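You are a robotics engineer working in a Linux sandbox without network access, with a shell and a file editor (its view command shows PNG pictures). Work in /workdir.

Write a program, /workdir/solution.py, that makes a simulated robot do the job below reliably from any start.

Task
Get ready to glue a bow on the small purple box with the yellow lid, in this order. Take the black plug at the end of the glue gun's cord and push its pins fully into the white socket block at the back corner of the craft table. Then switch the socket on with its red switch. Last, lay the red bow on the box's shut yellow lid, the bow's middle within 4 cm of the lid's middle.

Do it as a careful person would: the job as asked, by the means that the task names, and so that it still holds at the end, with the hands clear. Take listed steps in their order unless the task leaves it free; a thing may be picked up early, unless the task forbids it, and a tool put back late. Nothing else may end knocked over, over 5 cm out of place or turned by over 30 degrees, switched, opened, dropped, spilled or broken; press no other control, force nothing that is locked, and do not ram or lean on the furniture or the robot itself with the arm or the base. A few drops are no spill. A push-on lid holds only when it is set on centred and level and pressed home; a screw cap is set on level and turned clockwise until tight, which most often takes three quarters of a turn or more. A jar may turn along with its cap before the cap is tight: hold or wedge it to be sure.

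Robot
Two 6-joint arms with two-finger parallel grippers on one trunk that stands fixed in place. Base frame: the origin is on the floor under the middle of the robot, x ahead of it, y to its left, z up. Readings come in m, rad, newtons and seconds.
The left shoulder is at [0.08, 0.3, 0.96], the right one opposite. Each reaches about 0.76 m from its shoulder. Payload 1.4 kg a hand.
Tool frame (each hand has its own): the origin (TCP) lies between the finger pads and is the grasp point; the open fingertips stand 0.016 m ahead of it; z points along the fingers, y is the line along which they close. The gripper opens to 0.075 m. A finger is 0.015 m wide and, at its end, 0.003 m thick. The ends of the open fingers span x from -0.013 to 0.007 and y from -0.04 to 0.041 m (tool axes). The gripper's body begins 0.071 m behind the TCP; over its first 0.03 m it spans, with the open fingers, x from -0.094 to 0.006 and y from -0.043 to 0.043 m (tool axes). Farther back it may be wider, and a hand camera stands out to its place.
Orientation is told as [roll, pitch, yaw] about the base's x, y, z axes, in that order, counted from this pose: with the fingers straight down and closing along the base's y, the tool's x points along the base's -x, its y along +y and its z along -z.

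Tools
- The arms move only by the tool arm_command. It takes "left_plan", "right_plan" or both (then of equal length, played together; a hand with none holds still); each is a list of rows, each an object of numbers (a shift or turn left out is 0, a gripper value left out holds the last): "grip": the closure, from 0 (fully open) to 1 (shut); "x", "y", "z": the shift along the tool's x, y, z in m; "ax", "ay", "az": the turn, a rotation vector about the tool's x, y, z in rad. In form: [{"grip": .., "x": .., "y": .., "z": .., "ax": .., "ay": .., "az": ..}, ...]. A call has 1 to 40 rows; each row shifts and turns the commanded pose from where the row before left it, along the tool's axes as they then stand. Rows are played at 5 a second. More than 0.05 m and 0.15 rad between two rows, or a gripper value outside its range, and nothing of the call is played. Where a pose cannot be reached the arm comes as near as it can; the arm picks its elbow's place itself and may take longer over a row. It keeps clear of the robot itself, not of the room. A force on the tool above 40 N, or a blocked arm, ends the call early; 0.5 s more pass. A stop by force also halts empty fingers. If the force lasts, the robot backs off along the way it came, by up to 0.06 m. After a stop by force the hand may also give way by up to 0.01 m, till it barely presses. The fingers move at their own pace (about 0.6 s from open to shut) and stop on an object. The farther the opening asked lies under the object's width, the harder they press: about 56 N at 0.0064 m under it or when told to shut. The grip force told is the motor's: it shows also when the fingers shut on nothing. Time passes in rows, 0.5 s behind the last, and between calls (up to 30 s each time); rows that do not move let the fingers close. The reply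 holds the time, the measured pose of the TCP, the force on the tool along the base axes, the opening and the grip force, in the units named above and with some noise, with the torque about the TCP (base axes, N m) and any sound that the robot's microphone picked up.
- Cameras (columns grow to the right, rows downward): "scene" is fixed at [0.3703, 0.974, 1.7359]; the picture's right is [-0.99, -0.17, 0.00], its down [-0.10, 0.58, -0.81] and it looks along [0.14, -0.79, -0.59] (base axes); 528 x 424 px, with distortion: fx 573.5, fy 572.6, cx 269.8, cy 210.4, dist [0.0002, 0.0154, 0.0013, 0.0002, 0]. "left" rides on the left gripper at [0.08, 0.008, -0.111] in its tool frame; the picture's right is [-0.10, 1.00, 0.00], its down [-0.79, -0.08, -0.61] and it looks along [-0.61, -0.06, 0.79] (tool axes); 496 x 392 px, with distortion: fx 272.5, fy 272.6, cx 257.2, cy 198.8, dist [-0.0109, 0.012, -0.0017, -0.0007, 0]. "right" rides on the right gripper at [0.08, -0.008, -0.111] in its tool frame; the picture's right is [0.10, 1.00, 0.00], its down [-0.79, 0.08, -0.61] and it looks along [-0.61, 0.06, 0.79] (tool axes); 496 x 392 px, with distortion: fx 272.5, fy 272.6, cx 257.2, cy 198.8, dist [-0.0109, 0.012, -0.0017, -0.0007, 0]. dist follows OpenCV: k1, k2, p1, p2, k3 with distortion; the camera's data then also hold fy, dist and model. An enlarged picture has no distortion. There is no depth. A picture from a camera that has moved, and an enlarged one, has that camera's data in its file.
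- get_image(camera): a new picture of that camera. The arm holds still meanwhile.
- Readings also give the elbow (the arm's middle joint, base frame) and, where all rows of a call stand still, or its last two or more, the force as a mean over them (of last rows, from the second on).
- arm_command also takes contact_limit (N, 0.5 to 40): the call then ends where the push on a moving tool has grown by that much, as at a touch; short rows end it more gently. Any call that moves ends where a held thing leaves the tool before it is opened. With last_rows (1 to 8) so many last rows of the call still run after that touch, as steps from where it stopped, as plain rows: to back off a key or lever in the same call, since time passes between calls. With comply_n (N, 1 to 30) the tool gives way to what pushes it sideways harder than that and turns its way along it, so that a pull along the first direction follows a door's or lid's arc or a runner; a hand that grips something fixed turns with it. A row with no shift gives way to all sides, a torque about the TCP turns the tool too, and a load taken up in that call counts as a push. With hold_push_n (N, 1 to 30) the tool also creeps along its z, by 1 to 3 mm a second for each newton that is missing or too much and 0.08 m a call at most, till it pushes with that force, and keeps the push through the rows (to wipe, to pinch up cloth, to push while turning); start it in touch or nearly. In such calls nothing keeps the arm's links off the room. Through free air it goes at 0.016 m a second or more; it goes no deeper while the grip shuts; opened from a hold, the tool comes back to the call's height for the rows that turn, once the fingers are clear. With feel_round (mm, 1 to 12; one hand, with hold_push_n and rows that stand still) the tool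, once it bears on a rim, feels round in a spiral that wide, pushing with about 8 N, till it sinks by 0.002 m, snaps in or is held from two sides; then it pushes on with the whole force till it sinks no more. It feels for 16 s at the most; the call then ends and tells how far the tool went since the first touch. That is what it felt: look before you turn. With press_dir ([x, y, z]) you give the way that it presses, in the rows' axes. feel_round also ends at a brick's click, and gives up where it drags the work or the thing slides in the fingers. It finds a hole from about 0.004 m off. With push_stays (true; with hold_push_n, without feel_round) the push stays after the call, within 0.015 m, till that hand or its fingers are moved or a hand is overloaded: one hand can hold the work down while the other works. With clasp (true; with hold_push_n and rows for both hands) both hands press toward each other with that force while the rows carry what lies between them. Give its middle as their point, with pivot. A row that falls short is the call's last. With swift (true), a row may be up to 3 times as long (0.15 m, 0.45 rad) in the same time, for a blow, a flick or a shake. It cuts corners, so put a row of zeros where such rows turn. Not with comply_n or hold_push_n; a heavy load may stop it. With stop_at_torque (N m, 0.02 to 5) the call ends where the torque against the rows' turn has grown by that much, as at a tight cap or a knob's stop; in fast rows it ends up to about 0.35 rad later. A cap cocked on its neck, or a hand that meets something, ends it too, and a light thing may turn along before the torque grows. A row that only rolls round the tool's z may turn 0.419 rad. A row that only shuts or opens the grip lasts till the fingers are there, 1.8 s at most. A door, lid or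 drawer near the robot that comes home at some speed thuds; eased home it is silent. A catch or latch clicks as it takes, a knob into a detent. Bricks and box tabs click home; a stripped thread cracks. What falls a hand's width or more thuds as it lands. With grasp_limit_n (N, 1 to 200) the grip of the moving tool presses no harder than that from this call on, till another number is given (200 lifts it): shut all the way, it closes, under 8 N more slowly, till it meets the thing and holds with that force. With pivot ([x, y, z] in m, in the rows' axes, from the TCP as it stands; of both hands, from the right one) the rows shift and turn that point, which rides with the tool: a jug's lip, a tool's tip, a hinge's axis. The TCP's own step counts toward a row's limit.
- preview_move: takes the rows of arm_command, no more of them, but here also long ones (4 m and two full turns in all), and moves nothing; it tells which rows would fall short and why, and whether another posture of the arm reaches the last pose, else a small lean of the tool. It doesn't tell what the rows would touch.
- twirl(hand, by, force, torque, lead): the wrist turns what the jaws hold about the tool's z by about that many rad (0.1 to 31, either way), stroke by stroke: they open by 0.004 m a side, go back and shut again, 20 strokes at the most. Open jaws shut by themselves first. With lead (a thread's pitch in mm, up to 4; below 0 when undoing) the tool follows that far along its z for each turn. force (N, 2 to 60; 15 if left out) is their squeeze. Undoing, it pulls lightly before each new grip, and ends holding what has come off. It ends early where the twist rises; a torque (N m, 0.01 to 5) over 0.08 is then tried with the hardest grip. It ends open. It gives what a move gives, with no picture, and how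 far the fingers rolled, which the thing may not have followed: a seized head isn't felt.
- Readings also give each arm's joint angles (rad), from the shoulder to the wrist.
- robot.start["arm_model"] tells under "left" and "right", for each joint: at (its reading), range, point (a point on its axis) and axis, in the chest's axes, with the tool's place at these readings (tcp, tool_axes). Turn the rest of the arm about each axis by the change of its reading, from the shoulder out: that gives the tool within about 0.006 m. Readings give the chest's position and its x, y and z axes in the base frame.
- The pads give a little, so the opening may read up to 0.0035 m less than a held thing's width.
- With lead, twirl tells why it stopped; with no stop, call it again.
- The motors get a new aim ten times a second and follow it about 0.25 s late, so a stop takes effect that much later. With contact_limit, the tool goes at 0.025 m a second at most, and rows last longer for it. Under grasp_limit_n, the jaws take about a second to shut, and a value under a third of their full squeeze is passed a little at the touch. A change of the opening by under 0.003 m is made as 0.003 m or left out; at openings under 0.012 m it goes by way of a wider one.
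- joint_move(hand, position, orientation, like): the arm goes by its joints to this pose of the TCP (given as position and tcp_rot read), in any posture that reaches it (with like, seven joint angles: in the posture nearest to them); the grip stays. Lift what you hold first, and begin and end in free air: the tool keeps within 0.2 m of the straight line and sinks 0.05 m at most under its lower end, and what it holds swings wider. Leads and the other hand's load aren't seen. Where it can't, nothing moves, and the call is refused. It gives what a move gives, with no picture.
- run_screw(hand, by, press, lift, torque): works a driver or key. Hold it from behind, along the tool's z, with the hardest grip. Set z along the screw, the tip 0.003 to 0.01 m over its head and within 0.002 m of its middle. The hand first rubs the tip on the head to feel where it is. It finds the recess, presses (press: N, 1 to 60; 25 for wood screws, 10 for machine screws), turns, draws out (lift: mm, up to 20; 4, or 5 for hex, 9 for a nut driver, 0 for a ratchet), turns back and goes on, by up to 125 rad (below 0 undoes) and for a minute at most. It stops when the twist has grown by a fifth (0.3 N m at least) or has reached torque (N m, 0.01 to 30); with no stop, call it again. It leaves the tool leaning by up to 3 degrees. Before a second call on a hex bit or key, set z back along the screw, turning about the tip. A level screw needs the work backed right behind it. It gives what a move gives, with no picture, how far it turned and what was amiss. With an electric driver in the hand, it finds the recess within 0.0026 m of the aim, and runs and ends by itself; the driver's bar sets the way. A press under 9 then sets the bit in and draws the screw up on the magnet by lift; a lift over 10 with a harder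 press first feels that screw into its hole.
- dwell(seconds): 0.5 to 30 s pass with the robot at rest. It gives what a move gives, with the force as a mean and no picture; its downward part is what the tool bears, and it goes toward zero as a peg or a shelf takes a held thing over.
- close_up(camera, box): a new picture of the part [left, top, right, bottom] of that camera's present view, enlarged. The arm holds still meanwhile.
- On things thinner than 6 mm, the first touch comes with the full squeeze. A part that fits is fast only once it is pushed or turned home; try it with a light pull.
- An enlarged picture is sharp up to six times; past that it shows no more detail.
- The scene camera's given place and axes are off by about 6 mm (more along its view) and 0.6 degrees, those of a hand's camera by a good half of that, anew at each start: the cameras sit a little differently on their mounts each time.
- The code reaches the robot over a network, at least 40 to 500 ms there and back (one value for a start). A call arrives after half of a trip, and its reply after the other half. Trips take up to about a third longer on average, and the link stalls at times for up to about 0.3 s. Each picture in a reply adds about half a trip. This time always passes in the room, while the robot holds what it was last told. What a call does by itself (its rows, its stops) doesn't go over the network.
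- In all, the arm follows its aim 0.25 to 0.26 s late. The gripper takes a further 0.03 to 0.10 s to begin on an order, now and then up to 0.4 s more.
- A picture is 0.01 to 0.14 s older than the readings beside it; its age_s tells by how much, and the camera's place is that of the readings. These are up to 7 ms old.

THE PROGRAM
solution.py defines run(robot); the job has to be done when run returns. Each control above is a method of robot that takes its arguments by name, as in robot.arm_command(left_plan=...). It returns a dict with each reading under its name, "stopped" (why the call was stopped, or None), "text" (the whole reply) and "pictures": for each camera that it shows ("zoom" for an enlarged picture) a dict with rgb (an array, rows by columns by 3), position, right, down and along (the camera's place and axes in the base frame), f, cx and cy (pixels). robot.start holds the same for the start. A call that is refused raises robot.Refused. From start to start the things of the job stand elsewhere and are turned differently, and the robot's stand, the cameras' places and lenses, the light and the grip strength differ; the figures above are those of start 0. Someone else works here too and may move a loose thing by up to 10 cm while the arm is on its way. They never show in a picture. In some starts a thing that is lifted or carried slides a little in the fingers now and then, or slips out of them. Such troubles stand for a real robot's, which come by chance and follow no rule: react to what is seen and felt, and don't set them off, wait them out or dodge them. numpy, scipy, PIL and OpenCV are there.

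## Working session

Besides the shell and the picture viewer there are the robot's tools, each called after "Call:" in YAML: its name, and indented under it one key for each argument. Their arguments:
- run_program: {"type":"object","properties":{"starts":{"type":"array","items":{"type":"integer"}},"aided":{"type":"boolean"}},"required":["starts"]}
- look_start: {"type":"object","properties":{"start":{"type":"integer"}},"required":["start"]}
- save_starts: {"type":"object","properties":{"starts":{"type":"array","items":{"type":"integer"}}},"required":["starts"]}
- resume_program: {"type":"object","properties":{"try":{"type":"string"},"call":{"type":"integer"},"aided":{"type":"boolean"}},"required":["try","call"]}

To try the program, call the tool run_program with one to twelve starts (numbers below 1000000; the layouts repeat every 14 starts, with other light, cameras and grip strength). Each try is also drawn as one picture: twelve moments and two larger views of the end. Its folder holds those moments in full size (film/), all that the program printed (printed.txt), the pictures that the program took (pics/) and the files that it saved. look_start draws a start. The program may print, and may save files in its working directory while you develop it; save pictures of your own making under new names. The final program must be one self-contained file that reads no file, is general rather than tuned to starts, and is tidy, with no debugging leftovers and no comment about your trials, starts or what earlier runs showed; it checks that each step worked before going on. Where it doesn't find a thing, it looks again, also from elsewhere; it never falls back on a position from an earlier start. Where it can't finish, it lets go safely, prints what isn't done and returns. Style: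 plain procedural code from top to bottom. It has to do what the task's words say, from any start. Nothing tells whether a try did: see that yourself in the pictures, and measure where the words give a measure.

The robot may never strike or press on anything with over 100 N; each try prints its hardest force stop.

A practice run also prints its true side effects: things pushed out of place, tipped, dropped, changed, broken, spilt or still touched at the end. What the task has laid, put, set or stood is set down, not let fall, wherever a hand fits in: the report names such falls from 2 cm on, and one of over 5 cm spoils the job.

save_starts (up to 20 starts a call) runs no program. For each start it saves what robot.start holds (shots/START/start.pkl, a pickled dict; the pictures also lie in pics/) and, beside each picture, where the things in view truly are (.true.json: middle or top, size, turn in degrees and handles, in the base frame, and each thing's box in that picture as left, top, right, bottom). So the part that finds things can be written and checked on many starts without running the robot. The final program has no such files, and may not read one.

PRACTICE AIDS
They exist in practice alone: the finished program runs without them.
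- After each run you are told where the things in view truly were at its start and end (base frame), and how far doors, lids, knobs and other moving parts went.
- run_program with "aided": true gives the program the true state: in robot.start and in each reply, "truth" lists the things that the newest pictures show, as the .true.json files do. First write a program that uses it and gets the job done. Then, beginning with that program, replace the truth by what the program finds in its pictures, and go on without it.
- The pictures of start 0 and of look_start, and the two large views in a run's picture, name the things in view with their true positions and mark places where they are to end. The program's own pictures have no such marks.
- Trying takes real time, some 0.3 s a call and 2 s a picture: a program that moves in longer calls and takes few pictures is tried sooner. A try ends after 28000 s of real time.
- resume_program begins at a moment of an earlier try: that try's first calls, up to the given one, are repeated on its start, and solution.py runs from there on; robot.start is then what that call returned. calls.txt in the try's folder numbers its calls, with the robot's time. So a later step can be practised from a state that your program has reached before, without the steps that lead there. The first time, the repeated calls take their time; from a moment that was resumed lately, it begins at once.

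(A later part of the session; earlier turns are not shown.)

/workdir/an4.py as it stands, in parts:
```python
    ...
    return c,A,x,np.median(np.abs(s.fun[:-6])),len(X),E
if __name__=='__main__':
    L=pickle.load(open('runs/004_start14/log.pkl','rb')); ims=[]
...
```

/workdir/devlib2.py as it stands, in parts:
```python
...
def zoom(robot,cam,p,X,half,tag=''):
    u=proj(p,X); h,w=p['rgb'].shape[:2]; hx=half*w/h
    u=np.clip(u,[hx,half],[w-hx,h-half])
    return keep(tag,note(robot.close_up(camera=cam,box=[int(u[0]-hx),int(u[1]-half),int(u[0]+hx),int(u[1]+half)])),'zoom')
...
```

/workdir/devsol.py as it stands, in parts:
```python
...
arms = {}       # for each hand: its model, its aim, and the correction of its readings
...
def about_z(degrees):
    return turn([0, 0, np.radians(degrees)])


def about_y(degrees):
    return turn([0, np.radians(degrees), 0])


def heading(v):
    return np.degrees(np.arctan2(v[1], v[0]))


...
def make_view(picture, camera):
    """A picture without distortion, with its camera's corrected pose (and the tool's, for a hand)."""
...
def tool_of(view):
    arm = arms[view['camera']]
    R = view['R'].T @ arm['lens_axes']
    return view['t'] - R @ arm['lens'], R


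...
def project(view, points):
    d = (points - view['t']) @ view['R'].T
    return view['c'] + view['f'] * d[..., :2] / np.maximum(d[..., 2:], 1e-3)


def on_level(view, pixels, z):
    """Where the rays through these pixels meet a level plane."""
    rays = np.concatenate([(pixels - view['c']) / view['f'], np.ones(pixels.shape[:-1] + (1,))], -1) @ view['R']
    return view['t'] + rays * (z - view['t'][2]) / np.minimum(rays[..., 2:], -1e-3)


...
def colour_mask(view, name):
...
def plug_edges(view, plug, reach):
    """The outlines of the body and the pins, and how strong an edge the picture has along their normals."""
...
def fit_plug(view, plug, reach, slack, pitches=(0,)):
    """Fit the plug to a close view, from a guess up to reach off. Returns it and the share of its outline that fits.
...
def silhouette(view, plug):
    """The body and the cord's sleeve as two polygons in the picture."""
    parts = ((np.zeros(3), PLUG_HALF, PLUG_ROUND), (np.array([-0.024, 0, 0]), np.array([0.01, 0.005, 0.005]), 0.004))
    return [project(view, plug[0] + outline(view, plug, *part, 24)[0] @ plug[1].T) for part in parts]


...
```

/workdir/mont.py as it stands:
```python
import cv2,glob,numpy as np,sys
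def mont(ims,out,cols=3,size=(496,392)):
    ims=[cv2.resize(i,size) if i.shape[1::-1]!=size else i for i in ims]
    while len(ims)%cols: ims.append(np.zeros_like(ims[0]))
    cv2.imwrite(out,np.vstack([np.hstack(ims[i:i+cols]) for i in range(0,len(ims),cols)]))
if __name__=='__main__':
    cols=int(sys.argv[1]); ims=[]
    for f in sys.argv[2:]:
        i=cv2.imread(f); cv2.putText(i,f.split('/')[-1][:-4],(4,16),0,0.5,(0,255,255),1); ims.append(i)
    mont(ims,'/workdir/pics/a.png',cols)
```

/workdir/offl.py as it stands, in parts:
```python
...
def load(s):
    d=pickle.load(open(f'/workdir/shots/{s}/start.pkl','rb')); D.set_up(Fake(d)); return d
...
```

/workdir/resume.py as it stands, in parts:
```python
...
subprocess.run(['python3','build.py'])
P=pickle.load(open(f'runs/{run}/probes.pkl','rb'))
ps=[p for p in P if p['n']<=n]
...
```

View /workdir/pics/a.png

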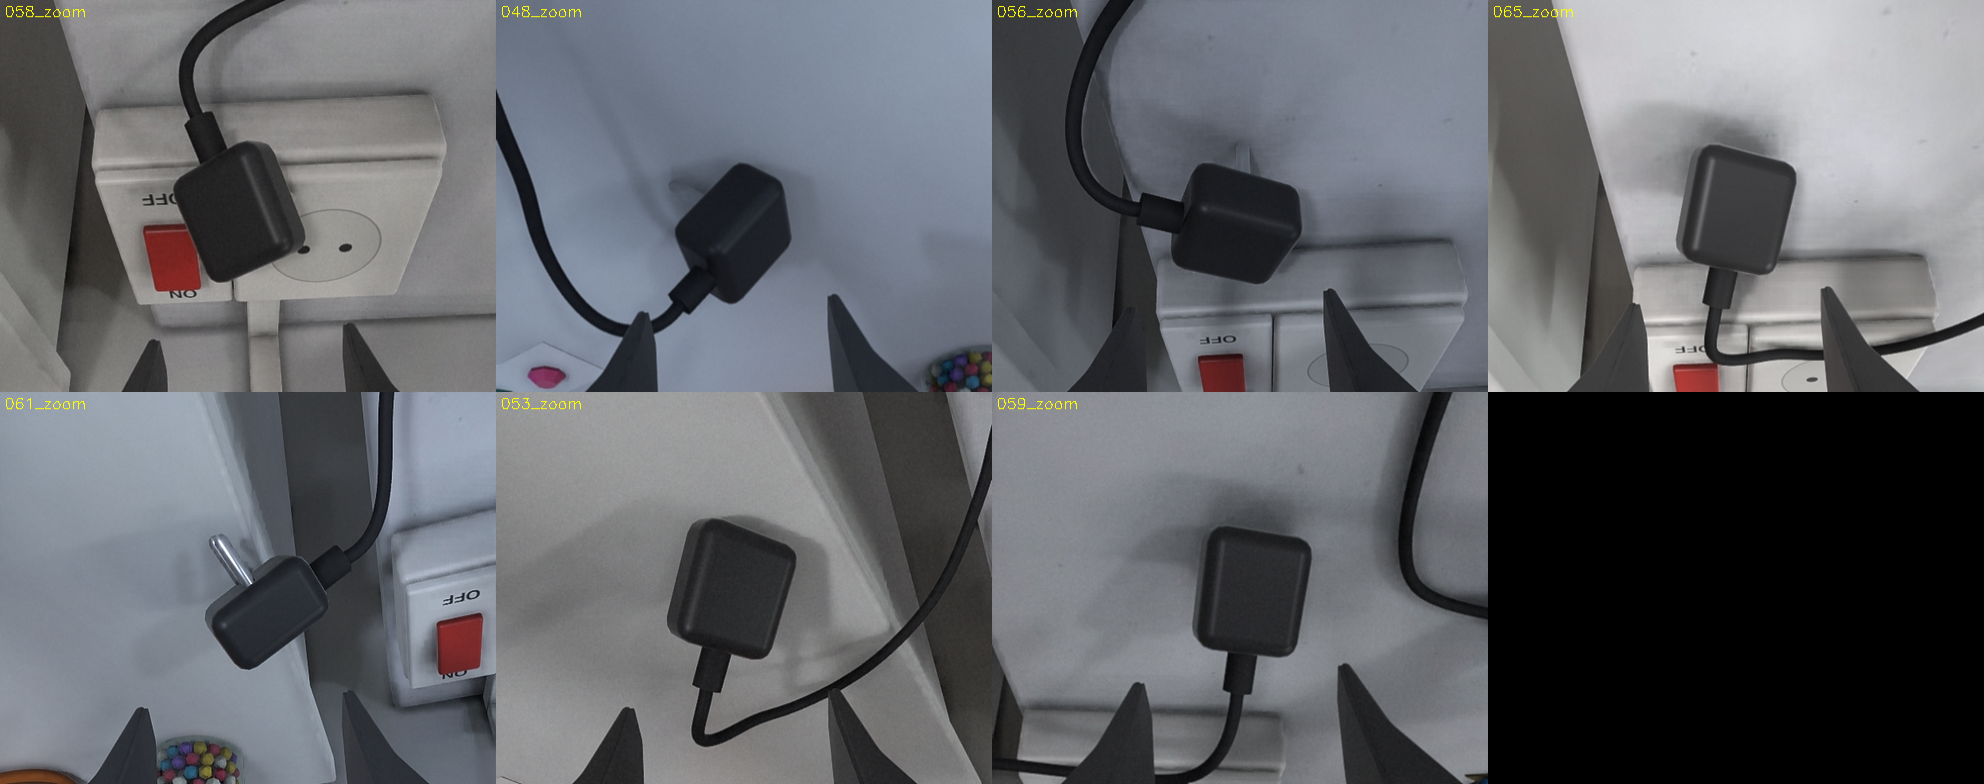

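```bash
cd /workdir && cat > /tmp/sp.py <<'EOF'
from offl import *
import glob,re,time
np.set_printoptions(precision=3,suppress=True,linewidth=200)
D.VERBOSE=False
def see(view, near, floor, pitches):
    scale = view['f'] / ((near - view['t']) @ view['R'][2])
    shrink = min(1, 1200 / scale)
    dark = cv2.resize(D.colour_mask(view, 'black').astype(np.float32), None, fx=shrink, fy=shrink, interpolation=cv2.INTER_AREA)
    size = int(0.04 * scale * shrink)
    dark = np.pad(dark, size); out=[]
    for pitch in pitches:
        guesses=[]
        level = floor - (D.about_y(pitch) @ D.PIN_TIPS)[2]
        at = D.on_level(view, D.project(view, near), level)
        for yaw in range(0, 360, 10):
            axes=D.about_z(yaw)@D.about_y(pitch)
            shape = np.zeros((2 * size + 1,) * 2, np.uint8)
            for polygon in D.silhouette(view, (at, axes)):
                cv2.fillPoly(shape, [np.int32(((polygon - D.project(view, at)) * shrink + size) * 16)], 1, shift=4)
            border = cv2.dilate(shape, np.ones((int(0.006 * scale * shrink) | 1,) * 2)) - shape
            score = cv2.matchTemplate(dark, (shape - 1.0 * border).astype(np.float32), cv2.TM_CCORR) / shape.sum()
            _, top, _, pixel = cv2.minMaxLoc(score)
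            guesses.append((top, D.on_level(view, (np.array(pixel) + 0.5) / shrink - 0.5, level), axes))
        top, centre, axes = max(guesses, key=lambda guess: guess[0])
        plug, share = D.fit_plug(view, (centre, axes), 0.004, [0.08, 0.15, 0.2])
        out.append((pitch,top,share,plug))
    return out
def show(o):
    for pitch,top,share,(c,A) in o:
        print(f'     {pitch:4d} top {top:.2f} share {share:.2f} yaw {D.heading(A[:,1])-90:6.0f} pitch {-np.degrees(np.arcsin(A[2,0])):5.0f} roll {np.degrees(np.arcsin(A[2,1])):4.0f}',c)
def picture(f):
    j=json.load(open(f[:-4]+'.json')); j['rgb']=cv2.imread(f)[:,:,::-1]; return j
if __name__=='__main__':
  for s,floor in ((43,.802),(44,.82),(45,.76),(46,.76),(47,.82),(51,.82),(53,.76)):
    load(s%14); P=pickle.load(open(f'runs/017_start{s}/probes.pkl','rb')); D.arms.update(P[-1]['arms'])
    txt=open(f'runs/017_start{s}/printed.txt').read().strip().split('\n')[-1]; print(s,txt)
    c=np.array(eval(txt[:txt.index(']')+1]))
    for f,cam in zip(sorted(glob.glob(f'runs/017_start{s}/pics/*zoom.png'))[-2:],('scene','left')):
        v=D.make_view(picture(f),cam); t=time.time(); o=see(v,c,floor,(0,24,46,-30)); print('  ',cam,round(time.time()-t,1)); show(o)
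EOF
python3 /tmp/sp.py
```

```text
43 [0.638, 0.316, 0.817] -57.0 49 [0.788, 0.846]
   scene 1.1
        0 top 0.80 share 0.34 yaw     20 pitch    -1 roll    2 [0.641 0.296 0.799]
       24 top 0.80 share 0.45 yaw      9 pitch    21 roll    1 [0.632 0.303 0.833]
       46 top 0.85 share 0.33 yaw    -62 pitch    44 roll   -0 [0.625 0.306 0.859]
      -30 top 0.82 share 0.92 yaw     33 pitch   -48 roll    1 [0.632 0.301 0.828]
   left 1.0
        0 top 0.72 share 0.34 yaw      9 pitch    -4 roll   -2 [0.636 0.314 0.83 ]
       24 top 0.74 share 0.29 yaw     12 pitch    16 roll   -6 [0.628 0.314 0.835]
       46 top 0.72 share 0.14 yaw    -18 pitch    48 roll    1 [0.631 0.31  0.831]
      -30 top 0.74 share 0.25 yaw   -178 pitch   -27 roll    1 [0.626 0.313 0.838]
44 [0.442, 0.082, 0.836] -24.0 45 [0.807, 0.865]
   scene 1.0
        0 top 0.92 share 0.70 yaw     68 pitch    -0 roll   -3 [0.45  0.083 0.853]
       24 top 0.91 share 0.59 yaw     65 pitch    31 roll    3 [0.449 0.094 0.877]
       46 top 0.91 share 0.92 yaw     66 pitch    45 roll    0 [0.449 0.084 0.854]
      -30 top 0.86 share 0.80 yaw     71 pitch   -30 roll  -11 [0.451 0.079 0.838]
   left 0.9
        0 top 0.71 share 0.23 yaw   -218 pitch     5 roll    2 [0.437 0.079 0.859]
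       24 top 0.76 share 0.37 yaw    -31 pitch    23 roll   -4 [0.437 0.08  0.853]
       46 top 0.82 share 0.27 yaw     55 pitch    44 roll    4 [0.442 0.078 0.852]
      -30 top 0.78 share 0.33 yaw   -209 pitch   -31 roll    2 [0.437 0.08  0.851]
45 [0.533, 0.294, 0.781] -24.0 1 [0.76, 0.803]
   scene 1.0
        0 top 0.92 share 0.94 yaw     66 pitch    -4 roll   -1 [0.524 0.304 0.799]
       24 top 0.87 share 0.87 yaw     66 pitch    28 roll    0 [0.528 0.313 0.786]
       46 top 0.85 share 0.94 yaw   -114 pitch    49 roll    2 [0.524 0.305 0.796]
      -30 top 0.91 share 0.77 yaw     65 pitch   -36 roll   -4 [0.517 0.291 0.825]
   left 0.9
        0 top 0.82 share 0.92 yaw     63 pitch    -2 roll   -1 [0.535 0.291 0.793]
       24 top 0.89 share 0.55 yaw    -25 pitch    13 roll    3 [0.53  0.291 0.797]
       46 top 0.81 share 0.43 yaw    -28 pitch    47 roll    0 [0.537 0.294 0.782]
      -30 top 0.84 share 0.44 yaw   -204 pitch   -23 roll   -4 [0.525 0.291 0.799]
46 [0.584, 0.35, 0.776] 71.0 45 [0.746, 0.806]
   scene 1.0
        0 top 0.60 share 0.09 yaw     32 pitch    -3 roll   -0 [0.597 0.314 0.791]
       24 top 0.61 share 0.17 yaw   -200 pitch    26 roll    0 [0.58  0.337 0.829]
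       46 top 0.66 share 0.16 yaw   -108 pitch    49 roll   -2 [0.635 0.247 0.699]
      -30 top 0.60 share 0.14 yaw     51 pitch   -31 roll    1 [0.604 0.304 0.792]
   left 0.9
        0 top 0.73 share 0.69 yaw   -192 pitch    -2 roll   -7 [0.58  0.348 0.787]
       24 top 0.75 share 0.27 yaw      1 pitch    26 roll    4 [0.587 0.35  0.777]
       46 top 0.81 share 0.89 yaw   -203 pitch    43 roll    4 [0.585 0.349 0.782]
      -30 top 0.73 share 0.20 yaw   -180 pitch   -31 roll   -0 [0.588 0.348 0.79 ]
47 [0.519, 0.197, 0.839] 153.0 59 [0.806, 0.872]
   scene 1.0
        0 top 0.83 share 0.34 yaw   -212 pitch    -1 roll    4 [0.43  0.176 0.935]
       24 top 0.87 share 0.53 yaw    -29 pitch    27 roll   -3 [0.47  0.139 0.888]
       46 top 0.82 share 0.48 yaw    -30 pitch    48 roll   -1 [0.475 0.136 0.884]
      -30 top 0.83 share 0.52 yaw   -209 pitch   -28 roll    3 [0.47  0.14  0.889]
   left 1.0
        0 top 0.66 share 0.28 yaw   -241 pitch    -2 roll    4 [0.523 0.219 0.851]
       24 top 0.68 share 0.26 yaw    -10 pitch    23 roll    4 [0.521 0.201 0.847]
       46 top 0.79 share 0.43 yaw     17 pitch    46 roll   -8 [0.53  0.203 0.842]
      -30 top 0.70 share 0.31 yaw   -191 pitch   -29 roll    1 [0.524 0.205 0.854]
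51 [0.397, 0.158, 0.836] 32.0 45 [0.807, 0.865]
   scene 1.0
        0 top 0.83 share 0.03 yaw     28 pitch    -0 roll    0 [0.455 0.233 0.779]
       24 top 0.82 share 0.32 yaw   -238 pitch    25 roll   -0 [0.401 0.155 0.849]
       46 top 0.83 share 0.30 yaw   -239 pitch    46 roll    1 [0.402 0.151 0.837]
      -30 top 0.83 share 0.05 yaw   -237 pitch   -30 roll   -1 [0.444 0.254 0.845]
   left 0.9
        0 top 0.83 share 0.47 yaw   -219 pitch    10 roll   -2 [0.39  0.157 0.841]
       24 top 0.83 share 0.57 yaw   -228 pitch    34 roll    0 [0.388 0.157 0.844]
       46 top 0.90 share 0.93 yaw   -236 pitch    45 roll    3 [0.388 0.157 0.843]
      -30 top 0.80 share 0.32 yaw   -219 pitch   -27 roll    1 [0.387 0.158 0.837]
53 [0.474, 0.358, 0.776] 83.0 45 [0.747, 0.805]
   scene 1.0
        0 top 0.81 share 0.40 yaw   -218 pitch    -0 roll    0 [0.473 0.351 0.773]
       24 top 0.84 share 0.49 yaw   -195 pitch    35 roll   -0 [0.474 0.357 0.784]
       46 top 0.94 share 0.92 yaw   -187 pitch    45 roll    0 [0.476 0.362 0.794]
      -30 top 0.84 share 0.47 yaw     83 pitch   -28 roll    4 [0.483 0.385 0.84 ]
   left 0.9
        0 top 0.82 share 0.67 yaw   -179 pitch     4 roll  -10 [0.465 0.36  0.786]
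       24 top 0.82 share 0.86 yaw   -186 pitch    39 roll   -4 [0.469 0.361 0.782]
       46 top 0.90 share 0.91 yaw   -192 pitch    44 roll    2 [0.468 0.36  0.783]
      -30 top 0.78 share 0.35 yaw   -183 pitch   -27 roll   -1 [0.476 0.359 0.784]
```

```bash
cd /workdir && cat > /tmp/sp2.py <<'EOF'
exec(open('/tmp/sp.py').read().split("if __name__")[0])
from mont import mont
ims=[]
for s,floor in ((43,.802),(44,.82),(45,.76),(46,.76)):
    load(s%14); P=pickle.load(open(f'runs/017_start{s}/probes.pkl','rb')); D.arms.update(P[-1]['arms'])
    txt=open(f'runs/017_start{s}/printed.txt').read().strip().split('\n')[-1]
    c=np.array(eval(txt[:txt.index(']')+1]))
    for f,cam in zip(sorted(glob.glob(f'runs/017_start{s}/pics/*zoom.png'))[-2:],('scene','left')):
        v=D.make_view(picture(f),cam); im=v['rgb'].astype(np.uint8)[:,:,::-1].copy(); m=D.colour_mask(v,'black'); im[m,0]=160
        o=see(v,c,floor,(0,46,-46))
        for (pitch,top,share,plug),col in zip(o,((0,255,0),(0,0,255),(0,255,255))):
            if share==max(a[2] for a in o):
                for poly in D.silhouette(v,plug): cv2.polylines(im,[np.int32(poly)],True,col,1)
        ims.append(im)
mont(ims,'pics/a.png',4,(400,316))
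EOF
python3 /tmp/sp2.py
```

```text
(no output)
```

View /workdir/pics/a.png

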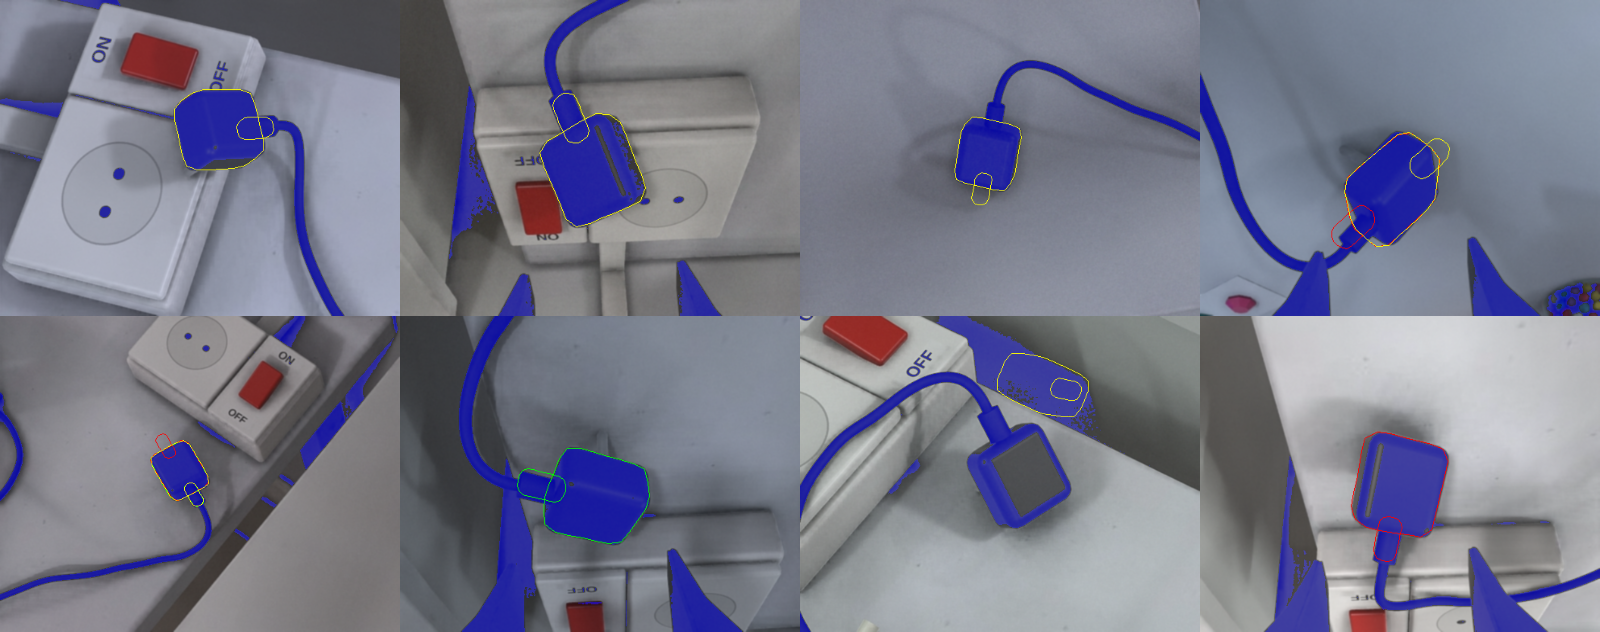

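```bash
cd /workdir && cat > /tmp/ov.py <<'EOF'
from offl import *
from mont import mont
import sys
D.VERBOSE=False
ims=[]
for a in sys.argv[1:]:
    run,n=a.split(':'); P=pickle.load(open(f'runs/{run}/probes.pkl','rb'))
    p=[p for p in P if p['fn']=='fit_plug' and p['n']>=int(n)][0]
    v=dict(p['view'],rgb=p['view']['rgb'].astype(np.float32)); plug,share=p['out']
    im=np.clip((v['rgb']/255)**0.7*255,0,255).astype(np.uint8)[:,:,::-1].copy()
    for u in D.plug_edges(v,plug,0.001)[2]: cv2.circle(im,tuple(np.int32(u+.5)),1,(0,255,0),-1)
    cv2.polylines(im,[np.int32(D.silhouette(v,plug)[1])],True,(0,0,255),1)
    cv2.putText(im,f"{a} {share} true tilt {p['truth']['glue gun plug']['tilt']}",(4,16),0,0.5,(0,255,255),1); ims.append(im)
mont(ims,'pics/a.png',3)
EOF
python3 /tmp/ov.py 018_start57:39 018_start57:43 018_start57:65 018_start58:36 018_start58:50 018_start56:50
```

```text
(no output)
```

View /workdir/pics/a.png

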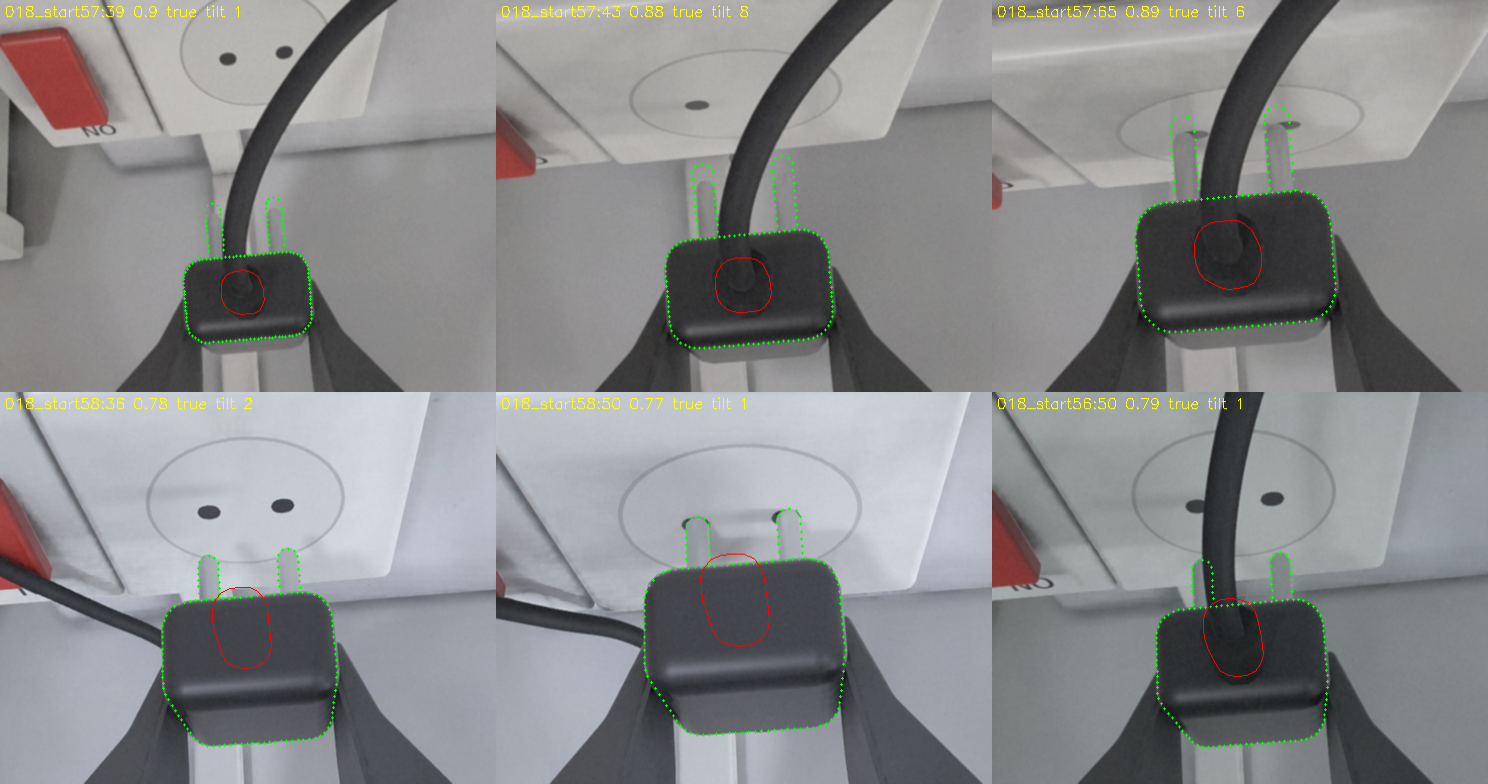

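```bash
cd /workdir && cat > /tmp/h2.py <<'EOF'
from offl import *
import glob,sys
from multiprocessing import Pool
D.VERBOSE=False
np.set_printoptions(precision=2,suppress=True,linewidth=200)
def shares(v,plug):
    pts,nm,px,steps,st=D.plug_edges(v,plug,0.0004)
    peak=np.clip(st.argmax(1),1,len(steps)-2); i=np.arange(len(peak)); top=st[i,peak]
    ok=(top>0.035)&(np.abs(steps[peak])<=1)&(top>=st[i,peak-1])&(top>=st[i,peak+1])
    tip=(pts[:,2]<-0.027)
    return ok[:100].mean(), ok[100:].mean() if len(ok)>100 else 0, ok[tip].mean() if tip.any() else 0
def job(f):
    P=pickle.load(open(f,'rb'))
    ps=[p for p in P if p['fn']=='fit_plug' and len(p['a'])>3 and len(p['a'][3])>1]
    if not ps or 'glue gun plug' not in ps[0]['truth']: return ''
    p=ps[0]; v=dict(p['view'],rgb=p['view']['rgb'].astype(np.float32)); D.arms.update(p['arms']); t,R=D.tool_of(v)
    A=p['a'][0][1]; rel=np.degrees(np.arctan2((R.T@A)[0,2],(R.T@A)[2,2]))
    s=f"{f[5:-11]} true {p['truth']['glue gun plug']['tilt']} rel {180-abs(rel):.0f} | "
    for pitch in (0,-12,-6,6,12):
        plug,share=D.fit_plug(v,p['a'][0],0.008,p['a'][2],(pitch,))
        a,b,c=shares(v,plug)
        s+=f"{np.degrees(np.arcsin(plug[1][0,2])):4.0f}: {share*100:2.0f} {b*100:2.0f} {c*100:3.0f} |"
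    return s
if __name__=='__main__':
    for s in Pool(8).map(job,sorted(glob.glob('runs/01[4568]_*/probes.pkl'))):
        if s: print(s)
EOF
nproc; time python3 /tmp/h2.py
```

```text
2
015_start10 true 4 rel 36 |   -3: 60 21  14 |  -6: 75 60  50 |  -6: 75 60  50 |  -3: 47 54  50 |  -2: 49 50  43 |
015_start2 true 1 rel 36 |    0: 79 96  93 |  -1: 57 82  64 |   0: 81 96  93 |   0: 80 96  93 |   6: 60 74  36 |
015_start3 true 2 rel 39 |    1: 82 73  71 |   0: 82 70  64 |   0: 81 70  64 |   1: 83 73  71 |   5: 61 53  21 |
015_start4 true 0 rel 45 |   -1: 90 100 100 |  -1: 89 100 100 |  -1: 90 100 100 |   5: 96 68   7 |   3: 72 71  29 |
015_start5 true 3 rel 36 |   -3: 64 42  36 |  -4: 76 86  86 |  -4: 76 86  86 |  -4: 64 86  86 |  -2: 52 73  71 |
015_start7 true 3 rel 48 |    5: 89 67  21 |  -2: 61 74  50 |   1: 89 85  71 |   1: 89 85  71 |   5: 90 67  21 |
016_start28 true 3 rel 39 |    2: 82 91  93 |  -3: 46 73  71 |   2: 78 91  93 |   2: 80 91  93 |  11: 58 24  21 |
016_start29 true 2 rel 42 |    1: 84 65  86 |  -3: 48 47  36 |   1: 84 65  86 |   6: 57 45  36 |   1: 84 65  86 |
016_start32 true 3 rel 45 |    2: 89 89  86 |  -2: 59 68  50 |   2: 89 89  86 |  10: 93 62  14 |   2: 89 89  86 |
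016_start33 true 0 rel 36 |   -1: 78 92  86 |  -1: 79 92  86 |  -1: 78 92  86 |   6: 50 41  29 |   2: 50 90  86 |
016_start34 true 1 rel 36 |   -0: 81 68  57 |  -0: 80 68  57 |  -0: 81 68  57 |   4: 51 25  21 |  11: 65 32  29 |
016_start35 true 6 rel 48 |    5: 85 100 100 |   3: 59 86  57 |   4: 64 93  79 |   5: 85 100 100 |   5: 85 100 100 |
016_start36 true 2 rel 42 |   -4: 79 83  93 |  -4: 80 80  86 |  -4: 81 83  93 |   3: 59 71  29 |   1: 57 74  43 |
016_start37 true 1 rel 36 |   -0: 85 93  86 |  -1: 76 89  79 |  -0: 85 93  86 |   6: 58 32  21 |   5: 66 71  29 |
016_start38 true 30 rel 36 |   -2: 50 18  29 |   3: 41  0   0 |   3: 38  0   0 |   8: 37 15  36 |  13: 50 11  29 |
016_start39 true 1 rel 36 |   -0: 77 89  86 |  -1: 69 86  71 |  -0: 77 89  86 |   3: 65 28  14 |  17: 63 60  36 |
016_start40 true 2 rel 36 |   -3: 72 75  71 |  -3: 73 75  71 |  -3: 73 75  71 |   0: 56 29  29 |   2: 48 63  64 |
016_start41 true 2 rel 36 |    1: 78 71  64 |   0: 77 71  64 |   1: 78 71  64 |   1: 77 71  64 |   7: 59 59  36 |
018_start56 true 1 rel 42 |   -2: 84 70  64 |  -3: 70 43  29 |  -2: 84 70  64 |   9: 58 37  36 |   2: 62 53  21 |
018_start57 true 1 rel 45 |   -0: 81 64  71 |  -0: 81 64  71 |  -0: 81 64  71 |   9: 90 40   0 |   5: 65 50  29 |
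018_start58 true 2 rel 36 |    0: 83 86  71 |  -2: 54 77  57 |   0: 83 86  71 |   4: 59 50  36 |   8: 77 62   7 |
018_start59 true 3 rel 39 |    1: 82 75  71 |   1: 82 75  71 |   1: 82 75  71 |   1: 82 75  71 |   7: 58 56  21 |
018_start61 true 2 rel 36 |    1: 78 82  64 |   1: 69 75  50 |   1: 78 82  64 |   1: 79 82  64 |   9: 60 61  36 |
018_start66 true 2 rel 36 |   -3: 77 75  71 |  -3: 76 71  64 |  -3: 77 75  71 |  -1: 51 73  71 |   5: 51 47  64 |
018_start69 true 2 rel 36 |    1: 81 71  64 |   1: 81 71  64 |   1: 81 71  64 |   1: 74 71  64 |  15: 61 48  29 |
real	0m19.993s
user	0m26.185s
sys	0m10.004s
```

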